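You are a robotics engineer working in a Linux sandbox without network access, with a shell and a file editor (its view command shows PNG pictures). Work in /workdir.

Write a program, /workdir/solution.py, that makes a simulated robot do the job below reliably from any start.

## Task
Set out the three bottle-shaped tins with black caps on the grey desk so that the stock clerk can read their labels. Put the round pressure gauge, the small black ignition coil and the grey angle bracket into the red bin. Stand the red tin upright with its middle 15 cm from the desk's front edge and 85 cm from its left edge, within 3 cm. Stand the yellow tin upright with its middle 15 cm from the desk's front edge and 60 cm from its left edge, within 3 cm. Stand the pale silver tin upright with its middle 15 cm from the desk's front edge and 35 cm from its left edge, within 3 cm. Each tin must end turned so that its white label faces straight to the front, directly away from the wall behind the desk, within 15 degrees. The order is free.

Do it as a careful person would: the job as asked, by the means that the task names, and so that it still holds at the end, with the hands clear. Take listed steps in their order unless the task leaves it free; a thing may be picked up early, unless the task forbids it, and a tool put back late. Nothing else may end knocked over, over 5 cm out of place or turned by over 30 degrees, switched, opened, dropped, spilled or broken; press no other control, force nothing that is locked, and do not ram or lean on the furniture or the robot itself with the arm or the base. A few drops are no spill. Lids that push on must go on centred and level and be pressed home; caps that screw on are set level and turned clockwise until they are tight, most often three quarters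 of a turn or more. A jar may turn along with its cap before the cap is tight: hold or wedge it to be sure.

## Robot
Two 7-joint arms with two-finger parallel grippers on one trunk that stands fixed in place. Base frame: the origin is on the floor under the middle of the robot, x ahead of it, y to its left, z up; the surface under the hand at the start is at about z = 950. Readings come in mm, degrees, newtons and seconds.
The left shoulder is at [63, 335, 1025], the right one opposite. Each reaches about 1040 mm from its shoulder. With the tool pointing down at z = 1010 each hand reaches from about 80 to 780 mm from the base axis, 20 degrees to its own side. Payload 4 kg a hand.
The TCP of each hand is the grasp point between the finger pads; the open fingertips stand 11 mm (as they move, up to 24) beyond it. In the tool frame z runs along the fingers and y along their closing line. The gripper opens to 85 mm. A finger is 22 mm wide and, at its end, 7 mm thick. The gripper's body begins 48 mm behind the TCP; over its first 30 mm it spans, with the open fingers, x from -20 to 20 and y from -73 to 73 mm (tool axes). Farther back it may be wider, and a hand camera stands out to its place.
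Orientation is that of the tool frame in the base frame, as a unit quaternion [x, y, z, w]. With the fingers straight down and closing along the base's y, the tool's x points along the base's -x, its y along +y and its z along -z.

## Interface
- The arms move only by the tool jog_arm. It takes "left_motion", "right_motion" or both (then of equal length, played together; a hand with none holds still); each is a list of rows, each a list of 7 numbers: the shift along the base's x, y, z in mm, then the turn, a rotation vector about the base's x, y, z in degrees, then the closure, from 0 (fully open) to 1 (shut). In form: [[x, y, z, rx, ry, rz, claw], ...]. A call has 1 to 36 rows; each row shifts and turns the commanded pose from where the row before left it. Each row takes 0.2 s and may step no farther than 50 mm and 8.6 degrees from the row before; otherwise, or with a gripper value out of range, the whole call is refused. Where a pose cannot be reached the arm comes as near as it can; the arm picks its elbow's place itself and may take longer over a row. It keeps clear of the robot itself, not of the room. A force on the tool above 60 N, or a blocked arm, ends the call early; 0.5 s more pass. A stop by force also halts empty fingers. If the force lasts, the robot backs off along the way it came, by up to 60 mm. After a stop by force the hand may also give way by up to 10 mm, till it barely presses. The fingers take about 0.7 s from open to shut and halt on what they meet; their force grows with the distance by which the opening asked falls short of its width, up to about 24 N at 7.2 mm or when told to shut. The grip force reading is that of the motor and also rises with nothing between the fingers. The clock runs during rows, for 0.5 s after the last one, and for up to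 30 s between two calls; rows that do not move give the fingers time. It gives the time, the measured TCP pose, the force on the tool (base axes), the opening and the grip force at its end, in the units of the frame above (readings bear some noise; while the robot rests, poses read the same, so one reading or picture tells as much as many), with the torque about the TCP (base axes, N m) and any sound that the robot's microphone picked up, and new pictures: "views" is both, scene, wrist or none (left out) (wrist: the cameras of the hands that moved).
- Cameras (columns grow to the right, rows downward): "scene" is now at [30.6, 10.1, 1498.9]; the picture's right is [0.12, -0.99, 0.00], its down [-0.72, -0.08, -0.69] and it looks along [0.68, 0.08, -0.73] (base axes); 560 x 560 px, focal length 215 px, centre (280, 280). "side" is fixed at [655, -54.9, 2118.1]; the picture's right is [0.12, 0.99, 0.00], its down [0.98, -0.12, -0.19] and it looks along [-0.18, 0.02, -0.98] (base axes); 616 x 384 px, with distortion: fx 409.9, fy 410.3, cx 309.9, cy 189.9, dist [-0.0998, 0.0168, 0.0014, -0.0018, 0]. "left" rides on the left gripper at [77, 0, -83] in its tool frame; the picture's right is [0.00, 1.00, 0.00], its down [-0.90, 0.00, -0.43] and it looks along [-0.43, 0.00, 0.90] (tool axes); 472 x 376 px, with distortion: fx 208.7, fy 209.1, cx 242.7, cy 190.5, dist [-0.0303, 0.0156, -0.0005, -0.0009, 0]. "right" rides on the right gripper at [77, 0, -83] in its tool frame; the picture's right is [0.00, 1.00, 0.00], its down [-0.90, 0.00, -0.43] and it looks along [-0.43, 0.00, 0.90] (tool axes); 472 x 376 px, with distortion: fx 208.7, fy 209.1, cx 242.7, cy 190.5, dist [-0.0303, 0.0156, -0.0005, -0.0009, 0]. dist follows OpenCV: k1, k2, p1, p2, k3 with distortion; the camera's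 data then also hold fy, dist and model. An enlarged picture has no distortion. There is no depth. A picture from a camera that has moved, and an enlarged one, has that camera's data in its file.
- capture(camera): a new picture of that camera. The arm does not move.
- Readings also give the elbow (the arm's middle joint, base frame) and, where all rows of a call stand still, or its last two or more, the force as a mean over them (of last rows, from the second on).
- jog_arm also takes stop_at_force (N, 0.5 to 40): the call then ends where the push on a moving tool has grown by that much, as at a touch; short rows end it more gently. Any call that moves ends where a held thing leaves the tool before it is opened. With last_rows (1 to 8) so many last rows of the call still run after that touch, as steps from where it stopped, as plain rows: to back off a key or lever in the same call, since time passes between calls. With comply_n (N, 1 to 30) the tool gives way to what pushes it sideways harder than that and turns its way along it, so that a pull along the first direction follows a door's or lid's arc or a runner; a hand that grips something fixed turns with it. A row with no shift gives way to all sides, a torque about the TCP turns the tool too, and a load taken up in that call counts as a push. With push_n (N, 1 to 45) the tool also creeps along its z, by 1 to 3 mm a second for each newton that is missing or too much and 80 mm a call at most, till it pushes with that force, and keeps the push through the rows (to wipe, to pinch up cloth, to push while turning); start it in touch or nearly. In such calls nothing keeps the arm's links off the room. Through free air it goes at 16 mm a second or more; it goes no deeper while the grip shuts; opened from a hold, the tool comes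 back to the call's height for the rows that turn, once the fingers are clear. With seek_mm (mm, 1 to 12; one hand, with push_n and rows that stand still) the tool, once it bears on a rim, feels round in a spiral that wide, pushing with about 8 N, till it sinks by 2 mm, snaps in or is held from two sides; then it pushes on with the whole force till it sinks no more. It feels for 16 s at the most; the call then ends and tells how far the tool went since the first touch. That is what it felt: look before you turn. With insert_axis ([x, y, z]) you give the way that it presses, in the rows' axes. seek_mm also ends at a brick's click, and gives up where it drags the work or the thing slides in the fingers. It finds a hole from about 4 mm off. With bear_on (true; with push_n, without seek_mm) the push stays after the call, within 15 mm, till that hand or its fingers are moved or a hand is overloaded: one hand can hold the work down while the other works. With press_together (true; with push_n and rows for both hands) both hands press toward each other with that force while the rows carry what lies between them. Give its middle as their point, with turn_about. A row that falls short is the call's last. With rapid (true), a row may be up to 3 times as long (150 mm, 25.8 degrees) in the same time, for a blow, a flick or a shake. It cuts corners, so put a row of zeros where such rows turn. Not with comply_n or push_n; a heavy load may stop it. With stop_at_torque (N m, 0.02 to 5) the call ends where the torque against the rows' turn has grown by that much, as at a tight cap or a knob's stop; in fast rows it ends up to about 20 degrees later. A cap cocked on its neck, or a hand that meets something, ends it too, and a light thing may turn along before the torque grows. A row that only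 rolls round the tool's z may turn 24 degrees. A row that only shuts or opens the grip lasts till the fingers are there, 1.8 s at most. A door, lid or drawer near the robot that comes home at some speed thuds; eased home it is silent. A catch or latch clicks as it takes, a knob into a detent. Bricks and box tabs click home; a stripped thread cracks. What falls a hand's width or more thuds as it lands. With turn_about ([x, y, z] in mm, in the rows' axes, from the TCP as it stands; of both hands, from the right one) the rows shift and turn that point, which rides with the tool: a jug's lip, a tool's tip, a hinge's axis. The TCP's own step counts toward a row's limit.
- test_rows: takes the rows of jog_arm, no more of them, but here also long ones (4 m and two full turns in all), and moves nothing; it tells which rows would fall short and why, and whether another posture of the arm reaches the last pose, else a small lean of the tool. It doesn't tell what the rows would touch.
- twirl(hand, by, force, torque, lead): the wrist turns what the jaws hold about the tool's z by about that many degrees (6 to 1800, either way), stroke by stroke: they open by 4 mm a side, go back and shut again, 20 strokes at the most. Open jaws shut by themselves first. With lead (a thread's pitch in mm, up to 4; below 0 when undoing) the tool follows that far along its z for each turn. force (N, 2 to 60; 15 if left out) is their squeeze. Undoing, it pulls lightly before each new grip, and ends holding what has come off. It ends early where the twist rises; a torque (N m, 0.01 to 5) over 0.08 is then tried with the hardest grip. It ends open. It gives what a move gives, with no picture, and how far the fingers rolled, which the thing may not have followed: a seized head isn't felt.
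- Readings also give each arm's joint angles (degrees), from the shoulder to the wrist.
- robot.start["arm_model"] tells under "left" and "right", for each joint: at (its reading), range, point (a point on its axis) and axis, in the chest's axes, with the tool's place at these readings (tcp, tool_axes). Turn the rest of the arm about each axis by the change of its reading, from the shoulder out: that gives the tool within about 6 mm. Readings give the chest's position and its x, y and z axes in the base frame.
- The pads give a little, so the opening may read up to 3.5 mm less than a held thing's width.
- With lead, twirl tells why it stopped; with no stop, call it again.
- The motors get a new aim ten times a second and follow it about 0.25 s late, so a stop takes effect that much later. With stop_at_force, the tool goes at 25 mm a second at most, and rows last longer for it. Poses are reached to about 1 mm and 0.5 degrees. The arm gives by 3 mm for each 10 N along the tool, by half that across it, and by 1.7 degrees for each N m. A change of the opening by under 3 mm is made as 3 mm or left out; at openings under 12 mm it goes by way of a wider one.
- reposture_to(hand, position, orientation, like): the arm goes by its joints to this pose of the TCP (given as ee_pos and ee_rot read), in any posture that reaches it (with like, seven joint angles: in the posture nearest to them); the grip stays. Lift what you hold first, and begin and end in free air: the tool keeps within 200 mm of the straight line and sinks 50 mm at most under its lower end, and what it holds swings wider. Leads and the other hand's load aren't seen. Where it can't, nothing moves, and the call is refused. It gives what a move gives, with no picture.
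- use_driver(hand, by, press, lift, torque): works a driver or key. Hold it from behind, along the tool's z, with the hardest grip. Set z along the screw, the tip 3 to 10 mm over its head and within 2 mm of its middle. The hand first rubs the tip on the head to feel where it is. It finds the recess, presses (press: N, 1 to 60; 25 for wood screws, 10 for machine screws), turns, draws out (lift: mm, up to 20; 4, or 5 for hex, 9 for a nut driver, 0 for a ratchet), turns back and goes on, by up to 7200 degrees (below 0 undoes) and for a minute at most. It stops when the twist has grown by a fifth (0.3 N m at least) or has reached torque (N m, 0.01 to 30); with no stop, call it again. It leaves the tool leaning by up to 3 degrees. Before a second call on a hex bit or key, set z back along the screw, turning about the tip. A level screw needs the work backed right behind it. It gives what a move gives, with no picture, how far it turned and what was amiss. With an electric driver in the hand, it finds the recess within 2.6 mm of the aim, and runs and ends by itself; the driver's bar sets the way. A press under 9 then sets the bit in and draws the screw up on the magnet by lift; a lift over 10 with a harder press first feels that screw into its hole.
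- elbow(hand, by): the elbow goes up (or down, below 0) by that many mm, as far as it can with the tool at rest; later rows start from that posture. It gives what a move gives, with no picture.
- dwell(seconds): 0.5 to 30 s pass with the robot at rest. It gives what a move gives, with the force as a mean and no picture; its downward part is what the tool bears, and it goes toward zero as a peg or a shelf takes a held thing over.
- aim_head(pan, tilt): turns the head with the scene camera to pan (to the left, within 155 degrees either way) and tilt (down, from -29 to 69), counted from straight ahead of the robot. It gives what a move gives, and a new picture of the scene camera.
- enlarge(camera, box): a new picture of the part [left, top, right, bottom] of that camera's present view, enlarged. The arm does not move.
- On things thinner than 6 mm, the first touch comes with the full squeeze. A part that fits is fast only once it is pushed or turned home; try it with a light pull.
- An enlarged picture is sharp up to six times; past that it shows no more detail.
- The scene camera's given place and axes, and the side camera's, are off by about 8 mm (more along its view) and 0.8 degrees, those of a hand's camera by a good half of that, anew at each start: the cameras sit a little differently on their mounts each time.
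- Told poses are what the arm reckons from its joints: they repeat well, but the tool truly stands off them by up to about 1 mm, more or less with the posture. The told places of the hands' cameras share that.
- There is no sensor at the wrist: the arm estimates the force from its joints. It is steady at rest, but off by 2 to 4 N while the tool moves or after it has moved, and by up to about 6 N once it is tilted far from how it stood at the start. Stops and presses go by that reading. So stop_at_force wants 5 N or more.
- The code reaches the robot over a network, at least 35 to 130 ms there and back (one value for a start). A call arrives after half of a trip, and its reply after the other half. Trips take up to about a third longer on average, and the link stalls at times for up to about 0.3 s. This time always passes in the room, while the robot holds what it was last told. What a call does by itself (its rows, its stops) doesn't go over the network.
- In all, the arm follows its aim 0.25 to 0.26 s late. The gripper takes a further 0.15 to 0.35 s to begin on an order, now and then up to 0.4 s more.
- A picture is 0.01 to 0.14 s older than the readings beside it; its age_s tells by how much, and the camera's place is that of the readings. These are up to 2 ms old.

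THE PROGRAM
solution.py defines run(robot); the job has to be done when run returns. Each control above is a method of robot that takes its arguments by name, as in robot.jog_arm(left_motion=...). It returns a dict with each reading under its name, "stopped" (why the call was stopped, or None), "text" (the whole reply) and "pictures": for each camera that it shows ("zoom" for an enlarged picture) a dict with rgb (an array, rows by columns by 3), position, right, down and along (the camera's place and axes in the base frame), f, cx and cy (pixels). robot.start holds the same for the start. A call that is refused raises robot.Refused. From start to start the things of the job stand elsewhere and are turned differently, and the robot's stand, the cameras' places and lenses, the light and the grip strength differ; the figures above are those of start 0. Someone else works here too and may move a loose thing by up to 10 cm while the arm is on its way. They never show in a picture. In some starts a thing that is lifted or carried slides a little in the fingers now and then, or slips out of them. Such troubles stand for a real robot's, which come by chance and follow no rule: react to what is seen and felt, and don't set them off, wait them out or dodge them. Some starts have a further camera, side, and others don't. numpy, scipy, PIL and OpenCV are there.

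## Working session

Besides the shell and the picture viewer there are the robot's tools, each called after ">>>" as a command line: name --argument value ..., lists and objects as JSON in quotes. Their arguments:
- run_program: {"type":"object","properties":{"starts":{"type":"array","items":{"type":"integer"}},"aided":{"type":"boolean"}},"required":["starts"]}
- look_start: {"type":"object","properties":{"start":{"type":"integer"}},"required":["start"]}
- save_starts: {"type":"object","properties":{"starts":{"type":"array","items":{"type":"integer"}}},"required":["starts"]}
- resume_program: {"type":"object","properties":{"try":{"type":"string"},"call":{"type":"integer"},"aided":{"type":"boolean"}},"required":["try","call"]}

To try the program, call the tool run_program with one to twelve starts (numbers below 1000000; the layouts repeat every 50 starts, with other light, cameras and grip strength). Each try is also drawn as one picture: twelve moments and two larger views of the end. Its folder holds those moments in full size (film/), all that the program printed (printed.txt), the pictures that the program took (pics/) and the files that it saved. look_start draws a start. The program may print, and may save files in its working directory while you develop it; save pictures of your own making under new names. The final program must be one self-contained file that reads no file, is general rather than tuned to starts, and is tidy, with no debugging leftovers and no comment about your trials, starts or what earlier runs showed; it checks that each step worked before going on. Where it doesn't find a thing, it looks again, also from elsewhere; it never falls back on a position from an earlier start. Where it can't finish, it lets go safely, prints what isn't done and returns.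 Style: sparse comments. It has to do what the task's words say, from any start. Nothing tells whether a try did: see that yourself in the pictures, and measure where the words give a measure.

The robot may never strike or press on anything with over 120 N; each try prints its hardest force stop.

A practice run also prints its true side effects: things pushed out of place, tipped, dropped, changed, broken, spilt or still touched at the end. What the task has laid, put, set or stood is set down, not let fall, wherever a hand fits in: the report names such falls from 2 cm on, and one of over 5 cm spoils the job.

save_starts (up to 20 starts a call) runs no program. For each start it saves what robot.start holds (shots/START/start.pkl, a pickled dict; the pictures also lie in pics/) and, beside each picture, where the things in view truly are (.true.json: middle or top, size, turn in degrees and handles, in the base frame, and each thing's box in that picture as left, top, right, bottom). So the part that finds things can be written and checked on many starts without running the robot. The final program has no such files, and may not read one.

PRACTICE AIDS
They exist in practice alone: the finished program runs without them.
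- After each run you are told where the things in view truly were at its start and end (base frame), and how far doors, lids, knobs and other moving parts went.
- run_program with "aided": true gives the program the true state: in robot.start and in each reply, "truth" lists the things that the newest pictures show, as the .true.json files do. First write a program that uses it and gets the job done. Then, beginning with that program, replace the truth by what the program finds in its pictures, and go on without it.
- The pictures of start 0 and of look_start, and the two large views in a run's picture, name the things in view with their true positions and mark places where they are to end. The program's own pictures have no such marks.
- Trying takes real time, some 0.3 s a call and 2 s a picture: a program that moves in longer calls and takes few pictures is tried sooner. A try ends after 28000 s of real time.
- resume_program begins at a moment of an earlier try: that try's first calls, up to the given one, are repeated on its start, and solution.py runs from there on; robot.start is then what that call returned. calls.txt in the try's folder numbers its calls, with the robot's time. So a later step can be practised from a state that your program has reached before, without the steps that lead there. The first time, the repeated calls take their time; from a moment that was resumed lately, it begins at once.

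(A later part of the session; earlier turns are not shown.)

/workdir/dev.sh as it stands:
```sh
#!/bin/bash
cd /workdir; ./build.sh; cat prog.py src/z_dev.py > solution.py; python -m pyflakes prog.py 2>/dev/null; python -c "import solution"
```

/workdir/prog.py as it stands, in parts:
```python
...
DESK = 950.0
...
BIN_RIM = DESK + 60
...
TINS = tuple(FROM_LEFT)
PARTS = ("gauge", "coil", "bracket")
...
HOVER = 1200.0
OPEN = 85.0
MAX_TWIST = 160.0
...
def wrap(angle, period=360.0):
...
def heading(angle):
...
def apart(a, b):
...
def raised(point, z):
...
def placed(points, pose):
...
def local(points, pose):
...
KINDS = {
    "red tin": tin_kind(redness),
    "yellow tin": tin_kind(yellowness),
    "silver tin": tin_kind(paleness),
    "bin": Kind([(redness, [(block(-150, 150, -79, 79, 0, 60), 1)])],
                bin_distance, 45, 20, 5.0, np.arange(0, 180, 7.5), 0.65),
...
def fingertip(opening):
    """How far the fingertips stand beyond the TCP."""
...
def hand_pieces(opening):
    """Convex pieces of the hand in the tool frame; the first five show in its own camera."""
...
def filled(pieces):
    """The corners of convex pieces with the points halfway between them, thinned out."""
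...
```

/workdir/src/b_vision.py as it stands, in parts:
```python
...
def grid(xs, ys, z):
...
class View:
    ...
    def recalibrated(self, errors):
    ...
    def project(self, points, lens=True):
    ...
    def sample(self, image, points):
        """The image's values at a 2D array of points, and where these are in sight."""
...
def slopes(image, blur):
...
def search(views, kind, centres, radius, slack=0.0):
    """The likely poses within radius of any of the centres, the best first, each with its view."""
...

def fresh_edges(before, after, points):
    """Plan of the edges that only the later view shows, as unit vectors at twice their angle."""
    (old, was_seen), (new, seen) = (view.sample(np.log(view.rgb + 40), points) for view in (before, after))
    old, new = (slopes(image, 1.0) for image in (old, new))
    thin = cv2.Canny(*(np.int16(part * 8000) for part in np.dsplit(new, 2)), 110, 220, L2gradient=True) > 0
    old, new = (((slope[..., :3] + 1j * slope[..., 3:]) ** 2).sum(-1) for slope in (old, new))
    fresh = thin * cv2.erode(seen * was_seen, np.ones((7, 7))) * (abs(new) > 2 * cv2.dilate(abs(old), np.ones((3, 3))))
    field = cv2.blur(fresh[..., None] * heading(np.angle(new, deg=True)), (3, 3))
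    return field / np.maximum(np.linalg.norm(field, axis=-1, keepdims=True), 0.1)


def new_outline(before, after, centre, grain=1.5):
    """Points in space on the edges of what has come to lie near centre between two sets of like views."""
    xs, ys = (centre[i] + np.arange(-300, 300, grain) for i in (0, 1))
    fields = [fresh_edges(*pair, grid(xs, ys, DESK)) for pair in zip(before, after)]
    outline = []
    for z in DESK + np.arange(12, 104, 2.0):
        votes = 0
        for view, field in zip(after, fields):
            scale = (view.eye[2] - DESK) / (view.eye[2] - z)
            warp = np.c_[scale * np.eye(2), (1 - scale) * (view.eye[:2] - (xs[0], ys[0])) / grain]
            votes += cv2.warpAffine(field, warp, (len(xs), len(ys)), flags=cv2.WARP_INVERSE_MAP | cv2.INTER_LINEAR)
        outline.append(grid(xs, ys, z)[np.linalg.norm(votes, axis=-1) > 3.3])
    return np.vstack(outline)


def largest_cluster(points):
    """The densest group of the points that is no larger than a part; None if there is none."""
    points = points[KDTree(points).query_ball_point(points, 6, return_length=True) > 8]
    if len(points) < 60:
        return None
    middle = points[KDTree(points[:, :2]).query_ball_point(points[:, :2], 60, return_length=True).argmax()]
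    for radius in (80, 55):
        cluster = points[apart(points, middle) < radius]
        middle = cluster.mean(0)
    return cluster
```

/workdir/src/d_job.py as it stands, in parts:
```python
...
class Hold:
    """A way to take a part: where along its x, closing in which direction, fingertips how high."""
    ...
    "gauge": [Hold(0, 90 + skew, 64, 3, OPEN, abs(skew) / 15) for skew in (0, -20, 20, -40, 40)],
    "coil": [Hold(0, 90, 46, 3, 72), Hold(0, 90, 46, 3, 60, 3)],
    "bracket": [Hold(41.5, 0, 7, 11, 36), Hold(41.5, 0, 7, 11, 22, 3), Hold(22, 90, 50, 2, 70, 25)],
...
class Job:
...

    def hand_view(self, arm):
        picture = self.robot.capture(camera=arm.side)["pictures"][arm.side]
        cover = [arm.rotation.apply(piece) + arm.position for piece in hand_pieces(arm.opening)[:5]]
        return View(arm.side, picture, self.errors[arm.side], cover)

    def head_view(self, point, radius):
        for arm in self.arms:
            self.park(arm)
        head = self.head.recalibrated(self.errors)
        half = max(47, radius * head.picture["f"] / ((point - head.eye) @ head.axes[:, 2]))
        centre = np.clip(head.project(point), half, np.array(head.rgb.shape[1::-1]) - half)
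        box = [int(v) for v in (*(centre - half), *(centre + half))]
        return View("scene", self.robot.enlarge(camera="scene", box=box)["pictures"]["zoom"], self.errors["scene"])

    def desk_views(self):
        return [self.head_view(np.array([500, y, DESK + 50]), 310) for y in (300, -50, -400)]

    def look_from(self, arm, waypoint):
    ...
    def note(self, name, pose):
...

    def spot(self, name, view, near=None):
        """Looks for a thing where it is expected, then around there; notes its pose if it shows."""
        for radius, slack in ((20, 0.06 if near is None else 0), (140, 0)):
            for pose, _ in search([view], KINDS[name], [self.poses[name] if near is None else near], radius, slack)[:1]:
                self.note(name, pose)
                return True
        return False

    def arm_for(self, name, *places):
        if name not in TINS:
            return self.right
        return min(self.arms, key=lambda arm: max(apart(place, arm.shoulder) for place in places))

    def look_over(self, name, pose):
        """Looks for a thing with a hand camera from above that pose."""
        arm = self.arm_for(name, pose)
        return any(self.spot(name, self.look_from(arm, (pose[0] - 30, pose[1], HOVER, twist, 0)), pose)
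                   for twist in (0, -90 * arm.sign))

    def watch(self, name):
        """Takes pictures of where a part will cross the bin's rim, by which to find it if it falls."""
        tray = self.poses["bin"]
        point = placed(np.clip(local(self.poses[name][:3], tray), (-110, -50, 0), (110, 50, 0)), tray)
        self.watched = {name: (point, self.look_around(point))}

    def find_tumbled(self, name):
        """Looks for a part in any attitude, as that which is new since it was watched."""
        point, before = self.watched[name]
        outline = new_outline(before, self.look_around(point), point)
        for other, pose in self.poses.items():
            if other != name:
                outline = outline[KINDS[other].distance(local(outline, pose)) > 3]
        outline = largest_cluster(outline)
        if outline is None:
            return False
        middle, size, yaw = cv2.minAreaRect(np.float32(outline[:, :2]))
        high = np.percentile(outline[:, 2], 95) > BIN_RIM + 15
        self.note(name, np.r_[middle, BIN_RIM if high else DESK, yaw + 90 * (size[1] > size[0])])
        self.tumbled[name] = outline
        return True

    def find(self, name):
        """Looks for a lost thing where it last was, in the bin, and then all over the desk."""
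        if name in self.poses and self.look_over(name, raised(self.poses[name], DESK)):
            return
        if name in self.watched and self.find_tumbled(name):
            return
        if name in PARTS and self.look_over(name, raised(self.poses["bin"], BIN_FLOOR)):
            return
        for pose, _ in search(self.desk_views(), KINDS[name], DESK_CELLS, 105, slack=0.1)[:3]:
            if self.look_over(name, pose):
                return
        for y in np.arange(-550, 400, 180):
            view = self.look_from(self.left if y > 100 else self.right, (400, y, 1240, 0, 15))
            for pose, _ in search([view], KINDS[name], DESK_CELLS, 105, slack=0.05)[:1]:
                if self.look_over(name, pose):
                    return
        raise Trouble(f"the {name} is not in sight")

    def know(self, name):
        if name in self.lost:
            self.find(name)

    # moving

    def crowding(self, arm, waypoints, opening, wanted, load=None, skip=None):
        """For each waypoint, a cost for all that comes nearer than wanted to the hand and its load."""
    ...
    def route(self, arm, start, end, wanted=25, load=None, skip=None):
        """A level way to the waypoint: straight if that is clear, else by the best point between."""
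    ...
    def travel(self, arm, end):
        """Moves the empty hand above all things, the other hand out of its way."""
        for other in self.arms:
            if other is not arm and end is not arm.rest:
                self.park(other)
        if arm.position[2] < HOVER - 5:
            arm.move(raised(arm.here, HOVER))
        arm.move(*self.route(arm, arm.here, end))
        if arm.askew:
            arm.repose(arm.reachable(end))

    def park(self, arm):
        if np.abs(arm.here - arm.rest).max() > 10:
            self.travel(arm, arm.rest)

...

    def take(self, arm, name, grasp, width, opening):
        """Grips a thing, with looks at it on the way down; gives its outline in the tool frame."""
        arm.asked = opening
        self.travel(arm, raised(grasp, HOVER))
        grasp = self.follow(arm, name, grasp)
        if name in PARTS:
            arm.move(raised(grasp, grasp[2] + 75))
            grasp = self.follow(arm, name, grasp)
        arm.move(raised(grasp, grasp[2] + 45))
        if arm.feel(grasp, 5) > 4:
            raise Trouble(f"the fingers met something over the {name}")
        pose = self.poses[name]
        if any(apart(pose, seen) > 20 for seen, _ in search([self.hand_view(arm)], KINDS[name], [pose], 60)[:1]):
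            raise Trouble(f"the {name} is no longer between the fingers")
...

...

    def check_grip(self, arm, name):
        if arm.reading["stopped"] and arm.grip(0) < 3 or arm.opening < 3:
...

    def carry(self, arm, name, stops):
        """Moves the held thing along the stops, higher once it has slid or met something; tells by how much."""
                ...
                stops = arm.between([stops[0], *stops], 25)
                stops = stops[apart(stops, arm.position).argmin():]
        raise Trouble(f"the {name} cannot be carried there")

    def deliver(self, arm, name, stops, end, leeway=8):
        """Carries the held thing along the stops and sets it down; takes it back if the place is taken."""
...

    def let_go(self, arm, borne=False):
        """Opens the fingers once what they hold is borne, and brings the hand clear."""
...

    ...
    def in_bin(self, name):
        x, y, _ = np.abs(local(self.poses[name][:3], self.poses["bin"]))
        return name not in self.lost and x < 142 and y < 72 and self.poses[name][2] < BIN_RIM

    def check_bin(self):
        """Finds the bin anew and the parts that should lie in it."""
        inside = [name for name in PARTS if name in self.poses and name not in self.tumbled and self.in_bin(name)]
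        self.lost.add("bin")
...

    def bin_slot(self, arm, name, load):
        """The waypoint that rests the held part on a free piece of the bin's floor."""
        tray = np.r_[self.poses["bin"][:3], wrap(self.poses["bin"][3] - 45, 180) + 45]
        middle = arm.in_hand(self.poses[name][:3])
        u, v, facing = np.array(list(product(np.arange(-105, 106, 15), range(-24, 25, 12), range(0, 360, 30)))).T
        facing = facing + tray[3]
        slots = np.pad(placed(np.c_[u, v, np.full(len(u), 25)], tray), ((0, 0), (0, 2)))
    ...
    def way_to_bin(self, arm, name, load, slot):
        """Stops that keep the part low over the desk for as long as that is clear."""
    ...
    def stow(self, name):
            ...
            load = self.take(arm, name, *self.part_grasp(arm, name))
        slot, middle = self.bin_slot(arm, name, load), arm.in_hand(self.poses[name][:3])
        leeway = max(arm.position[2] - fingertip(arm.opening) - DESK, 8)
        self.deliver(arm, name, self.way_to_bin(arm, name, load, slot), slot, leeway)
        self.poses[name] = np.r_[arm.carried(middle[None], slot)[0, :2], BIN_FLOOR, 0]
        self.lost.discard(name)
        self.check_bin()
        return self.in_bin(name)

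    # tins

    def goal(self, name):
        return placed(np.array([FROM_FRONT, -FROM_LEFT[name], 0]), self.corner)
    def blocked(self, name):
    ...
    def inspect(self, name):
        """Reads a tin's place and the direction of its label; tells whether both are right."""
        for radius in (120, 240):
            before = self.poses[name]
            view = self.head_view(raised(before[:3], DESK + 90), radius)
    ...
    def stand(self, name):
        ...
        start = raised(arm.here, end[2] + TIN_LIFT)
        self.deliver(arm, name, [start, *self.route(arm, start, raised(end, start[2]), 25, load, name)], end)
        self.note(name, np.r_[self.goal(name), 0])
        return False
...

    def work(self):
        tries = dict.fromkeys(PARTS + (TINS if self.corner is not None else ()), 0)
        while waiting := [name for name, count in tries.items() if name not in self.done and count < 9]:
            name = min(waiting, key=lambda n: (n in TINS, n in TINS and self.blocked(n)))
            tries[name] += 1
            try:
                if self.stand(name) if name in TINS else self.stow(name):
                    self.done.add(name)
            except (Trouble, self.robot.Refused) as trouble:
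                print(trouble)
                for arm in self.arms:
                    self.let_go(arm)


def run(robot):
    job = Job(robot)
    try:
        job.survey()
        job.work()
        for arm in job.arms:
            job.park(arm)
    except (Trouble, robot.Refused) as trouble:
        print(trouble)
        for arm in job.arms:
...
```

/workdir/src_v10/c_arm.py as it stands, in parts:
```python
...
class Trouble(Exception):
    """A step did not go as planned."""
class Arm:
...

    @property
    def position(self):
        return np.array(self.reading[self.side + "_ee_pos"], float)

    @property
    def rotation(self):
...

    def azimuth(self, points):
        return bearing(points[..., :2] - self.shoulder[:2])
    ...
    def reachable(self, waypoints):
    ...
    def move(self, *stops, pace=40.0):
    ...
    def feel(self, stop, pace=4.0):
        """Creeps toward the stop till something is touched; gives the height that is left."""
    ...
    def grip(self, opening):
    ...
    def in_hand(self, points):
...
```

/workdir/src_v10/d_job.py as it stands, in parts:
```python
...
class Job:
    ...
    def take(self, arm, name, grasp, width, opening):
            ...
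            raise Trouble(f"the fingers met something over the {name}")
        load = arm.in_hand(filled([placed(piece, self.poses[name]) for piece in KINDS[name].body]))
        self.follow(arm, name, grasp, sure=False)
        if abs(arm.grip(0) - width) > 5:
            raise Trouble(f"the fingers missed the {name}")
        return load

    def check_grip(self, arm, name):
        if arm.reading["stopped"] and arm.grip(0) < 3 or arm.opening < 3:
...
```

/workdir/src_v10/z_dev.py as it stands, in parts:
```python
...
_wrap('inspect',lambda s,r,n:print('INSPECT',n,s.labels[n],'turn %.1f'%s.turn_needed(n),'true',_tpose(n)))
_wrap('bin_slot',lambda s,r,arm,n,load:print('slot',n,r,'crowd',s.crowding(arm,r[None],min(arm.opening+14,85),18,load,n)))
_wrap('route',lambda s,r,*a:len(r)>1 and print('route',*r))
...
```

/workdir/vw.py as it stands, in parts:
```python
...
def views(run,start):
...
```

View /workdir/v/dr2.png

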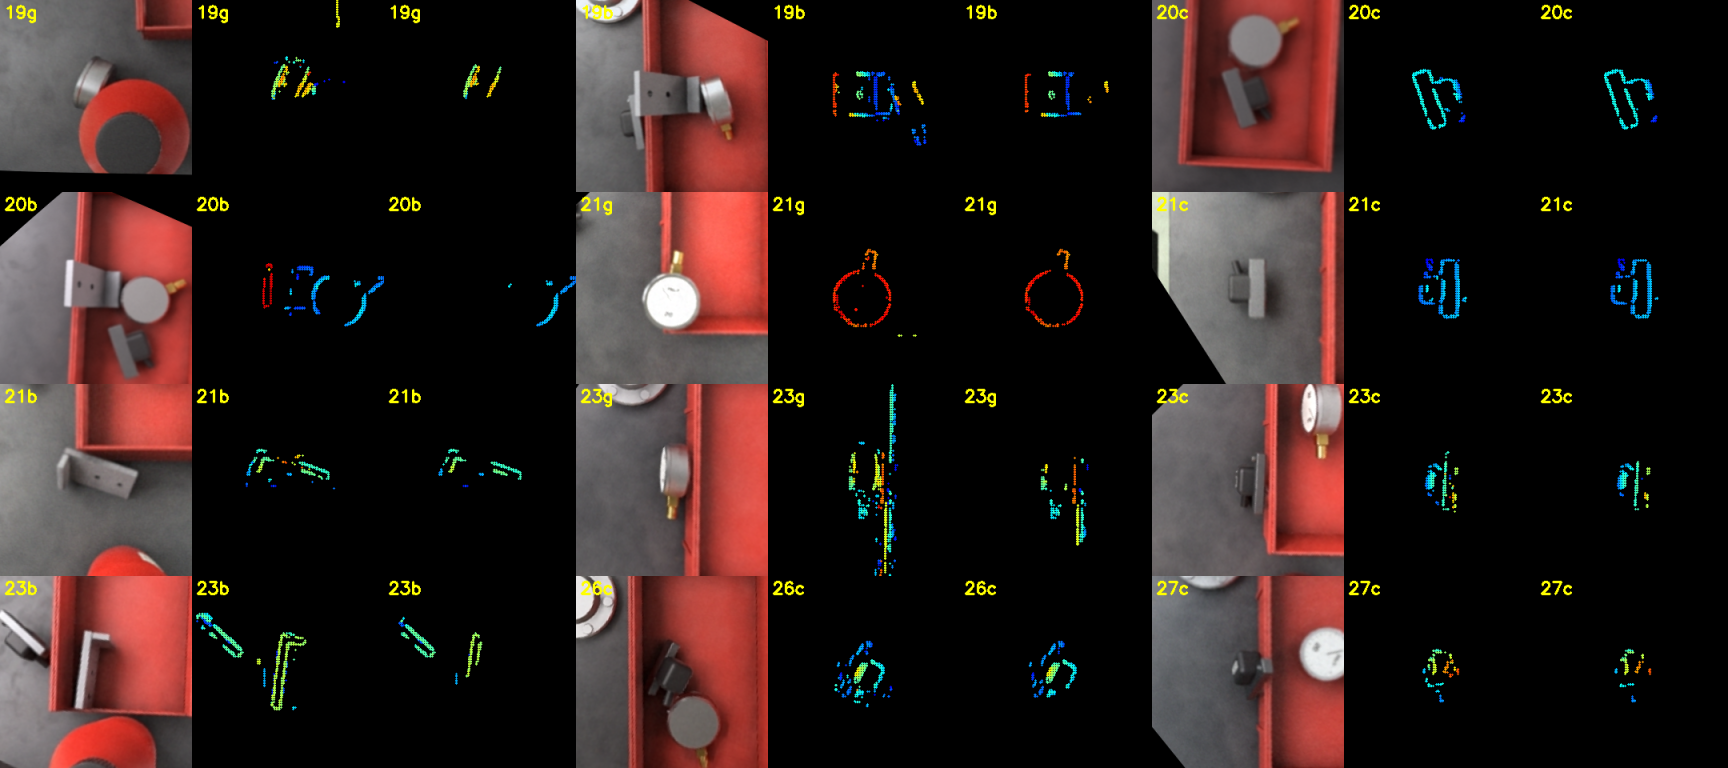

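```bash
cd /workdir && python - <<'EOF'
p='src/b_vision.py'; s=open(p).read()
s=s[:s.index('def fresh_edges')]+'''def fresh_edges(before, after, points):
    """Plan of the sharp edges that only the later view shows, as unit vectors at twice their angle."""
    (old, was_seen), (new, seen) = (view.sample(np.log(view.rgb + 40), points) for view in (before, after))
    old, soft, new = slopes(old, 1.0), slopes(new, 2.5), slopes(new, 1.0)
    thin = cv2.Canny(*(np.int16(part * 8000) for part in np.dsplit(new, 2)), 110, 220, L2gradient=True) > 0
    old, soft, new = (((slope[..., :3] + 1j * slope[..., 3:]) ** 2).sum(-1) for slope in (old, soft, new))
    fresh = thin & (abs(new) > np.maximum(2 * cv2.dilate(abs(old), np.ones((3, 3))), 0.3 * abs(soft)))
    fresh = fresh * cv2.erode(seen * was_seen, np.ones((7, 7)))
    field = cv2.blur(fresh[..., None] * heading(np.angle(new, deg=True)), (3, 3))
    return field / np.maximum(np.linalg.norm(field, axis=-1, keepdims=True), 0.1)


def new_outline(before, after, centre, grain=1.5):
    """Points in space on the edges of what has come to lie near centre between two sets of like views."""
    xs, ys = (centre[i] + np.arange(-300, 300, grain) for i in (0, 1))
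    fields = [fresh_edges(*pair, grid(xs, ys, DESK)) for pair in zip(before, after)]
    layers = []
    for z in DESK + np.arange(0, 104, 2.0):
        total = 0
        for view, field in zip(after, fields):
            scale = (view.eye[2] - DESK) / (view.eye[2] - z)
            warp = np.c_[scale * np.eye(2), (1 - scale) * (view.eye[:2] - (xs[0], ys[0])) / grain]
            total += cv2.warpAffine(field, warp, (len(xs), len(ys)), flags=cv2.WARP_INVERSE_MAP | cv2.INTER_LINEAR)
        votes = np.linalg.norm(total, axis=-1)
        layers.append(np.c_[grid(xs, ys, z)[votes > 3.3], votes[votes > 3.3]])
    points, votes, wins = np.vstack(layers)[:, :3], np.vstack(layers)[:, 3], 0
    for view in after:
        ray = np.unique(np.round(view.project(points) / 2) @ (1, 10000), return_inverse=True)[1]
        best = np.zeros(len(votes))
        np.maximum.at(best, ray, votes)
        wins += votes > best[ray] - 0.3
    return points[(wins >= 4) & (points[:, 2] > DESK + 11)]


def largest_cluster(points):
    """The largest group of the points that is no wider than a part; None if there is none."""
    points = points[KDTree(points).query_ball_point(points, 6, return_length=True) > 5]
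    if len(points) < 50:
        return None
    plan = KDTree(points[:, :2])
    middle = points[plan.query_ball_point(points[:, :2], 45, return_length=True).argmax()]
    for radius in (80, 60):
        cluster = points[apart(points, middle) < radius]
        middle = cluster.mean(0)
    return cluster
'''
open(p,'w').write(s)

p='src/d_job.py'; s=open(p).read()
def rep(a,b):
    global s
    assert s.count(a)==1,a
    s=s.replace(a,b)
def cut(a,b,new):
    global s
    i=s.index(a); j=s.index(b,i); s=s[:i]+new+s[j:]
rep('''"coil": [Hold(0, 90, 46, 3, 72), Hold(0, 90, 46, 3, 60, 3)],''','''"coil": [Hold(0, 90, 46, 3, OPEN), Hold(0, 90, 46, 3, 72, 2), Hold(0, 90, 46, 3, 60, 6)],''')
cut('    def hand_view(','    def desk_views(','''    def hand_view(self, arm):
        picture = self.robot.capture(camera=arm.side)["pictures"][arm.side]
        return View(arm.side, picture, self.errors[arm.side], arm.pieces[:5])

    def head_view(self, point, radius):
        head = self.head.recalibrated(self.errors)
        half = max(47, radius * head.picture["f"] / ((point - head.eye) @ head.axes[:, 2]))
        centre = np.clip(head.project(point), half, np.array(head.rgb.shape[1::-1]) - half)
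        box = [int(v) for v in (*(centre - half), *(centre + half))]
        picture = self.robot.enlarge(camera="scene", box=box)["pictures"]["zoom"]
        return View("scene", picture, self.errors["scene"], self.left.pieces + self.right.pieces)

''')
rep('''    def desk_views(self):
''','''    def desk_views(self):
        self.park(*self.arms)
''')
cut('    def spot(','    def arm_for(','''    def spot(self, name, view, near=None, slack=0.06):
        """Looks for a thing where it is expected, then around there; notes its pose if it shows."""
        near = self.poses[name] if near is None else near
        for pose, _ in search([view], KINDS[name], [near], 20, slack) or search([view], KINDS[name], [near], 140, min(slack, 0)):
            self.note(name, pose)
            return True
        return False

''')
cut('    def look_over(','    def watch(','''    def look_over(self, name, pose, slack=0.0):
        """Looks for a thing with a hand camera from above that pose."""
        arm = self.arm_for(name, pose)
        return any(self.spot(name, self.look_from(arm, (pose[0] - 30, pose[1], HOVER, twist, 0)), pose, slack)
                   for twist in (0, -90 * arm.sign))

''')
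rep('''        point, before = self.watched[name]
''','''        self.check_bin()
        point, before = self.watched[name]
''')
cut('''        if name in self.poses and self.look_over(name, raised(self.poses[name], DESK)):''','''        if name in PARTS and self.look_over''','''        last = [raised(self.poses[name], DESK)] if name in self.poses else []
        if name in self.watched and (self.look_over(name, *last, -0.05) or self.find_tumbled(name)):
            return
        if last and self.look_over(name, *last):
            return
''')
cut('''        for other in self.arms:
            if other is not arm''','''        if arm.position[2] < HOVER - 5:''','''        if end is not arm.rest:
            self.park(*(other for other in self.arms if other is not arm))
''')
cut('    def park(','    def take(','''    def park(self, *arms):
        for arm in arms:
            if np.abs(arm.here - arm.rest).max() > 10:
                self.travel(arm, arm.rest)

    def follow(self, arm, name, grasp, must_show=False):
        """Looks at the thing under the hand and gives the grasp as it fits its present pose."""
        before = self.poses[name]
        if not self.spot(name, self.hand_view(arm)) and must_show:
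            self.lost.add(name)
            raise Trouble(f"the {name} is not where it was")
        after = self.poses[name]
        point, turn = placed(local(grasp[:3], before), after), wrap(after[3] - before[3], 180)
        if apart(point, grasp) > 20 or abs(turn) > 15:
            raise Trouble(f"the {name} lies elsewhere now")
        return np.r_[point, grasp[3] + turn, grasp[4]]

''')
rep('''        grasp = self.follow(arm, name, grasp)
        if name in PARTS:''','''        grasp = self.follow(arm, name, grasp, must_show=True)
        if name in PARTS:''')
cut('''        pose = self.poses[name]
        if any(apart''','''    def check_grip''','''        load = arm.in_hand(filled([placed(piece, self.poses[name]) for piece in KINDS[name].body]))
        self.follow(arm, name, grasp)
        if abs(arm.grip(0) - width) > 5:
            raise Trouble(f"the fingers missed the {name}")
        return load

''')
cut('    def deliver(','    def let_go(','''    def set_down(self, arm, name, end, slid, leeway=8):
        """Lowers the held thing till it is borne and lets go, unless it meets something too early."""
        if arm.position[2] > end[2] + slid + 35:
            arm.feel(raised(end, end[2] + slid + 22), 5)
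        height = arm.feel(raised(end, end[2] - leeway), 2.5) - leeway
        self.check_grip(arm, name)
        if height > slid + 24:
            return False
        self.let_go(arm, borne=True)
        return True

    def take_back(self, arm, name, stops):
        self.carry(arm, name, [raised(stop, stops[-1][2]) for stop in stops[::-1]])
        raise Trouble(f"the {name} met something on its way down")

''')
rep('''    def bin_slot(''','''    def tumbled_grasp(self, arm, name):
        """A grasp of the top of a part of which only the outline is known, with nothing else between the fingers."""
        outline, options = self.tumbled[name], []
        for depth, twist, spare in product((18, 30), np.arange(-MAX_TWIST, MAX_TWIST + 1, 10), (12, 20, 32)):
            tips = max(np.percentile(outline[:, 2], 90) - depth, DESK + 3)
            top = outline[outline[:, 2] > tips + 5]
            frame = np.r_[top.mean(0), arm.azimuth(top.mean(0)) + twist]
            low, high = np.percentile(local(top, frame), (2, 98), axis=0)
            width = min(high[1] - low[1], OPEN - 1)
            opening = min(width + spare, OPEN)
            grasp = arm.reachable(np.r_[placed((low + high) / 2, frame)[:2], tips + fingertip(width), twist, 0])
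            gap = grid(np.array([-11, 11]), np.linspace(-opening / 2, opening / 2, 20), fingertip(width))
            crowding = self.crowding(arm, grasp[None], opening, 10, gap.reshape(-1, 3), name)[0]
            if crowding < 7 and width < OPEN - 8:
                cost = 2 * crowding + width / 5 + 150 / (opening - width) + abs(twist) / 80 - depth / 3
                options.append((cost, grasp, opening))
        if not options:
            raise Trouble(f"there is no room for the fingers at the {name}")
        return min(options, key=lambda option: option[0])[1:]

    def take_tumbled(self, arm, name):
        grasp, arm.asked = self.tumbled_grasp(arm, name)
        self.travel(arm, raised(grasp, HOVER))
        arm.move(raised(grasp, max(grasp[2] + 45, BIN_RIM + 35)))
        self.lost.add(name)
        if arm.feel(grasp, 5) > 8 or arm.grip(0) < 3:
            raise Trouble(f"the fingers missed the {name}")
        outline = self.tumbled[name][::5]
        return arm.in_hand(np.vstack([outline, outline * (1, 1, 0) + (0, 0, DESK)]))

    def bin_moved(self):
        """Looks at the bin past the hand; if it has moved, so has what lies in it."""
        before = self.poses["bin"]
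        inside = [name for name in PARTS if self.in_bin(name)]
        if not self.spot("bin", self.head_view(before[:3], 290)) or apart(before, self.poses["bin"]) < 15:
            self.poses["bin"] = before
            return False
        for name in inside:
            self.poses[name] = self.poses[name] + (*(self.poses["bin"] - before)[:2], 0, 0)
        return True

    def bin_slot(''')
cut('''        x, y, _ = np.abs(local(self.poses[name][:3]''','''    def check_bin''','''        if name in self.lost:
            return False
        x, y, z = np.abs(local(self.poses[name][:3], self.poses["bin"]))
        return x < 142 and y < 72 and z < 30

''')
rep("if name in self.poses and name not in self.tumbled and self.in_bin(name)]","if name not in self.tumbled and self.in_bin(name)]")
cut('''        slot, middle = self.bin_slot(''','''        self.poses[name] = np.r_[arm.carried''','''        slot, middle = self.bin_slot(arm, name, load), arm.in_hand(self.poses[name][:3])
        leeway = max(arm.position[2] - fingertip(arm.opening) - DESK, 8)
        stops = self.way_to_bin(arm, name, load, slot)
        slid = self.carry(arm, name, stops)
        if self.bin_moved():
            slot = self.bin_slot(arm, name, load, middle)
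            slid += self.carry(arm, name, [raised(slot, arm.position[2])])
        if not self.set_down(arm, name, slot, slid, leeway):
            self.lost.add("bin")
            self.take_back(arm, name, stops)
''')
rep('''        slot, middle = self.bin_slot(arm, name, load), arm.in_hand(self.poses[name][:3])
''','''        middle = arm.in_hand(self.poses[name][:3])
        slot = self.bin_slot(arm, name, load, middle)
''')
rep("def bin_slot(self, arm, name, load):","def bin_slot(self, arm, name, load, middle):")
rep('''        middle = arm.in_hand(self.poses[name][:3])
        u, v''','''        u, v''')
rep('''        for radius in (120, 240):
''','''        self.park(*self.arms)
        for radius in (120, 240):
''')
rep('''        self.deliver(arm, name, [start, *self.route(arm, start, raised(end, start[2]), 25, load, name)], end)
''','''        stops = [start, *self.route(arm, start, raised(end, start[2]), 25, load, name)]
        if not self.set_down(arm, name, end, self.carry(arm, name, stops)):
            self.take_back(arm, name, stops)
''')
rep('''        job.work()
        for arm in job.arms:
            job.park(arm)
''','''        job.work()
        job.look_again()
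        job.work()
        job.park(*job.arms)
''')
rep('''                for arm in self.arms:
                    self.let_go(arm)

''','''                for arm in self.arms:
                    self.let_go(arm)

    def look_again(self):
        """Puts in doubt what was done earlier and may have been disturbed since."""
        self.done -= set(TINS)
        if self.done:
            self.check_bin()

''')
open(p,'w').write(s)

p='src/c_arm.py'; s=open(p).read()
rep('''    def azimuth(''','''    @property
    def pieces(self):
        return [self.rotation.apply(piece) + self.position for piece in hand_pieces(self.opening)]

    def azimuth(''')
open(p,'w').write(s)
p='src/z_dev.py'; s=open(p).read()
rep("lambda s,r,arm,n,load:print","lambda s,r,arm,n,load,m:print")
open(p,'w').write(s)
EOF
./dev.sh; grep -n "def take_tumbled" src/d_job.py; sed -n '/def stow/,/# tins/p' src/d_job.py
```

```text
349:    def take_tumbled(self, arm, name):
    def stow(self, name):
        arm = self.right
        self.know("bin")
        self.know(name)
        if self.in_bin(name):
            return True
        if name not in self.watched:
            self.watch(name)
        if name in self.tumbled:
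            load = self.take_tumbled(arm, name)
        else:
            load = self.take(arm, name, *self.part_grasp(arm, name))
        middle = arm.in_hand(self.poses[name][:3])
        slot = self.bin_slot(arm, name, load, middle)
        leeway = max(arm.position[2] - fingertip(arm.opening) - DESK, 8)
        stops = self.way_to_bin(arm, name, load, slot)
        slid = self.carry(arm, name, stops)
        if self.bin_moved():
            slot = self.bin_slot(arm, name, load, middle)
            slid += self.carry(arm, name, [raised(slot, arm.position[2])])
        if not self.set_down(arm, name, slot, slid, leeway):
            self.lost.add("bin")
            self.take_back(arm, name, stops)
        self.poses[name] = np.r_[arm.carried(middle[None], slot)[0, :2], BIN_FLOOR, 0]
        self.lost.discard(name)
        self.check_bin()
        return self.in_bin(name)

    # tins
```

```bash
cd /workdir && python - <<'EOF'
p='src/d_job.py'; s=open(p).read()
def rep(a,b):
    global s
    assert s.count(a)==1,a
    s=s.replace(a,b)
def cut(a,b,new):
    global s
    i=s.index(a); j=s.index(b,i); s=s[:i]+new+s[j:]
cut('    def work(','def run(','''    def work(self):
        """Works on each thing till it is seen to be right, then goes over all of them once more."""
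        tries = dict.fromkeys(PARTS + (TINS if self.corner is not None else ()), 0)
        for most in (9, 12):
            self.done.clear()
            self.lost.add("bin")
            while waiting := [name for name, count in tries.items() if name not in self.done and count < most]:
                name = min(waiting, key=lambda n: (n in TINS, n in TINS and self.blocked(n)))
                tries[name] += 1
                try:
                    if self.stand(name) if name in TINS else self.stow(name):
                        self.done.add(name)
                except (Trouble, self.robot.Refused) as trouble:
                    print(trouble)
                    for arm in self.arms:
                        self.let_go(arm)


''')
rep('''        job.look_again()
        job.work()
''','')
rep('''        self.know("bin")
''','''        if "bin" in self.lost:
            self.check_bin()
''')
rep('''        if name in self.lost:
            return False
''','''        if name in self.lost or "bin" not in self.poses:
            return False
''')
rep('''                stops = stops[apart(stops, arm.position).argmin():]
''','''                nearest = np.linalg.norm(stops[:, :3] + (0, 0, extra) - arm.position, axis=1).argmin()
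                stops = [raised(arm.here, stops[nearest, 2]), *stops[nearest:]]
''')
open(p,'w').write(s)
EOF
./dev.sh
```

```text
(no output)
```

>>> run_program --starts '[26,25,27,9]' --aided true

```text
start 26: the program ran to its end; ended at 448 s after 236 calls; force stops 0; side effects: none; picture: runs/013_start26/film.png
truly, at the start (base frame, mm): pressure gauge middle [394.0, -167.0, 963.0], turned -76.0 degrees; parts bin middle [620.0, -350.0, 980.0], turned 0.0 degrees; ignition coil middle [467.0, -349.0, 966.0], turned 132.0 degrees; engine bracket middle [381.0, -30.0, 965.0], turned 140.0 degrees; empty petrol tin middle [645.0, -80.0, 1036.0], turned 53.0 degrees; grey desk top [650.0, -110.0, 950.0], turned -90.0 degrees; empty oil tin middle [590.0, 91.0, 1036.0], turned -109.0 degrees; sample tin middle [610.0, 255.0, 1036.0], turned 19.0 degrees; empty oil tin cap middle [590.0, 91.0, 1116.0], turned -109.0 degrees; sample tin cap middle [610.0, 255.0, 1116.0], turned 19.0 degrees; empty petrol tin cap middle [645.0, -80.0, 1116.0], turned 53.0 degrees; end cover middle [472.0, -503.0, 962.0], turned -114.0 degrees
truly, at the end (base frame, mm): pressure gauge middle [610.0, -345.0, 967.0], turned -119.0 degrees; parts bin middle [620.0, -350.0, 980.0], turned 0.0 degrees; ignition coil middle [626.0, -257.0, 970.0], turned 90.0 degrees; engine bracket middle [598.0, -435.0, 969.0], turned 0.0 degrees; empty petrol tin middle [449.0, -152.0, 1036.0], turned -88.0 degrees; grey desk top [650.0, -110.0, 950.0], turned -90.0 degrees; empty oil tin middle [449.0, 96.0, 1036.0], turned -89.0 degrees; sample tin middle [452.0, 345.0, 1036.0], turned -93.0 degrees; sample tin cap middle [452.0, 345.0, 1116.0], turned -93.0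 degrees; end cover middle [472.0, -503.0, 962.0], turned -114.0 degrees; seal box middle [401.0, -665.0, 980.0], turned -71.0 degrees; empty petrol tin cap middle [449.0, -152.0, 1116.0], turned -88.0 degrees; empty oil tin cap middle [449.0, 96.0, 1116.0], turned -89.0 degrees; pliers middle [607.0, -697.0, 958.0], turned -91.0 degrees; rucksack middle [753.0, 528.0, 1169.0], turned -80.0 degrees

start 25: the program ran to its end; ended at 448 s after 228 calls; force stops 0; side effects: none; picture: runs/013_start25/film.png
truly, at the start (base frame, mm): pressure gauge middle [396.0, -124.0, 963.0], turned -168.0 degrees; parts bin middle [737.0, -330.0, 980.0], turned 0.0 degrees; ignition coil middle [464.0, -349.0, 966.0], turned -29.0 degrees; engine bracket middle [535.0, 4.0, 965.0], turned -10.0 degrees; empty petrol tin middle [718.0, -21.0, 1036.0], turned 26.0 degrees; grey desk top [700.0, -60.0, 950.0], turned -90.0 degrees; empty oil tin middle [714.0, 154.0, 1036.0], turned 112.0 degrees; sample tin middle [697.0, 310.0, 1036.0], turned -150.0 degrees; empty oil tin cap middle [714.0, 154.0, 1116.0], turned 112.0 degrees; empty petrol tin cap middle [718.0, -21.0, 1116.0], turned 26.0 degrees; sample tin cap middle [697.0, 310.0, 1116.0], turned -150.0 degrees
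truly, at the end (base frame, mm): pressure gauge middle [727.0, -317.0, 967.0], turned -114.0 degrees; parts bin middle [737.0, -330.0, 980.0], turned 0.0 degrees; ignition coil middle [739.0, -234.0, 970.0], turned -90.0 degrees; engine bracket middle [730.0, -416.0, 969.0], turned 0.0 degrees; empty petrol tin middle [499.0, -105.0, 1036.0], turned -88.0 degrees; grey desk top [700.0, -60.0, 950.0], turned -90.0 degrees; empty oil tin middle [501.0, 147.0, 1036.0], turned -94.0 degrees; sample tin middle [503.0, 397.0, 1036.0], turned -87.0 degrees; sample tin cap middle [503.0, 397.0, 1116.0], turned -87.0 degrees; seal box middle [517.0, -645.0, 980.0], turned -71.0 degrees; end cover middle [589.0, -483.0, 962.0], turned -114.0 degrees; empty oil tin cap middle [501.0, 147.0, 1116.0], turned -94.0 degrees; empty petrol tin cap middle [499.0, -105.0, 1116.0], turned -88.0 degrees

start 27: the program ran to its end; ended at 468 s after 233 calls; force stops 0; side effects: none; picture: runs/013_start27/film.png
truly, at the start (base frame, mm): pressure gauge middle [433.0, -179.0, 963.0], turned -119.0 degrees; parts bin middle [620.0, -348.0, 980.0], turned 0.0 degrees; ignition coil middle [455.0, -387.0, 966.0], turned 179.0 degrees; engine bracket middle [349.0, 16.0, 965.0], turned 104.0 degrees; empty petrol tin middle [603.0, -122.0, 1036.0], turned -115.0 degrees; grey desk top [650.0, -110.0, 950.0], turned -90.0 degrees; empty oil tin middle [616.0, 48.0, 1036.0], turned 124.0 degrees; sample tin middle [630.0, 285.0, 1036.0], turned 8.0 degrees; end cover middle [472.0, -501.0, 962.0], turned -114.0 degrees; empty oil tin cap middle [616.0, 48.0, 1116.0], turned 124.0 degrees; empty petrol tin cap middle [603.0, -122.0, 1116.0], turned -115.0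 degrees; sample tin cap middle [630.0, 285.0, 1116.0], turned 8.0 degrees; seal box middle [401.0, -663.0, 980.0], turned -71.0 degrees; seal box middle [821.0, -401.0, 980.0], turned -93.0 degrees; pliers middle [607.0, -695.0, 958.0], turned -91.0 degrees
truly, at the end (base frame, mm): pressure gauge middle [630.0, -350.0, 967.0], turned 121.0 degrees; parts bin middle [620.0, -348.0, 980.0], turned 0.0 degrees; ignition coil middle [621.0, -262.0, 970.0], turned 90.0 degrees; engine bracket middle [599.0, -442.0, 969.0], turned 0.0 degrees; empty petrol tin middle [448.0, -151.0, 1036.0], turned -88.0 degrees; grey desk top [650.0, -110.0, 950.0], turned -90.0 degrees; empty oil tin middle [449.0, 101.0, 1036.0], turned -91.0 degrees; sample tin middle [451.0, 349.0, 1036.0], turned -92.0 degrees; sample tin cap middle [451.0, 349.0, 1116.0], turned -92.0 degrees; end cover middle [472.0, -501.0, 962.0], turned -114.0 degrees; seal box middle [401.0, -663.0, 980.0], turned -71.0 degrees; empty petrol tin cap middle [448.0, -151.0, 1116.0], turned -88.0 degrees; empty oil tin cap middle [449.0, 101.0, 1116.0], turned -91.0 degrees; pliers middle [607.0, -695.0, 958.0], turned -91.0 degrees; rucksack middle [753.0, 530.0, 1169.0], turned -80.0 degrees

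start 9: the program ran to its end; ended at 536 s after 294 calls; force stops 0; side effects: old tray was pushed out of place; picture: runs/013_start9/film.png
truly, at the start (base frame, mm): pressure gauge middle [397.0, -180.0, 963.0], turned -104.0 degrees; parts bin middle [551.0, -350.0, 980.0], turned 87.0 degrees; ignition coil middle [356.0, -509.0, 966.0], turned 149.0 degrees; engine bracket middle [487.0, -36.0, 965.0], turned 73.0 degrees; empty petrol tin middle [645.0, -86.0, 1036.0], turned -168.0 degrees; grey desk top [600.0, -110.0, 950.0], turned -90.0 degrees; empty oil tin middle [645.0, 58.0, 1036.0], turned -101.0 degrees; sample tin middle [607.0, 221.0, 1036.0], turned 159.0 degrees; sample tin cap middle [607.0, 221.0, 1116.0], turned 159.0 degrees; empty oil tin cap middle [645.0, 58.0, 1116.0], turned -101.0 degrees; empty petrol tin cap middle [645.0, -86.0, 1116.0], turned -168.0 degrees; end cover middle [512.0, -533.0, 962.0], turned -114.0 degrees
truly, at the end (base frame, mm): pressure gauge middle [441.0, -446.0, 967.0], turned -126.0 degrees; parts bin middle [453.0, -443.0, 980.0], turned 103.0 degrees; ignition coil middle [362.0, -509.0, 970.0], turned 150.0 degrees; engine bracket middle [531.0, -449.0, 969.0], turned 102.0 degrees; empty petrol tin middle [400.0, -157.0, 1036.0], turned -87.0 degrees; grey desk top [600.0, -110.0, 950.0], turned -90.0 degrees; empty oil tin middle [399.0, 95.0, 1036.0], turned -88.0 degrees; sample tin middle [403.0, 345.0, 1036.0], turned -90.0 degrees; sample tin cap middle [403.0, 345.0, 1116.0], turned -90.0 degrees; end cover middle [510.0, -567.0, 962.0], turned -105.0 degrees; empty petrol tin cap middle [400.0, -157.0, 1116.0], turned -87.0 degrees; seal box middle [441.0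, -695.0, 980.0], turned -71.0 degrees; empty oil tin cap middle [399.0, 95.0, 1116.0], turned -88.0 degrees
```

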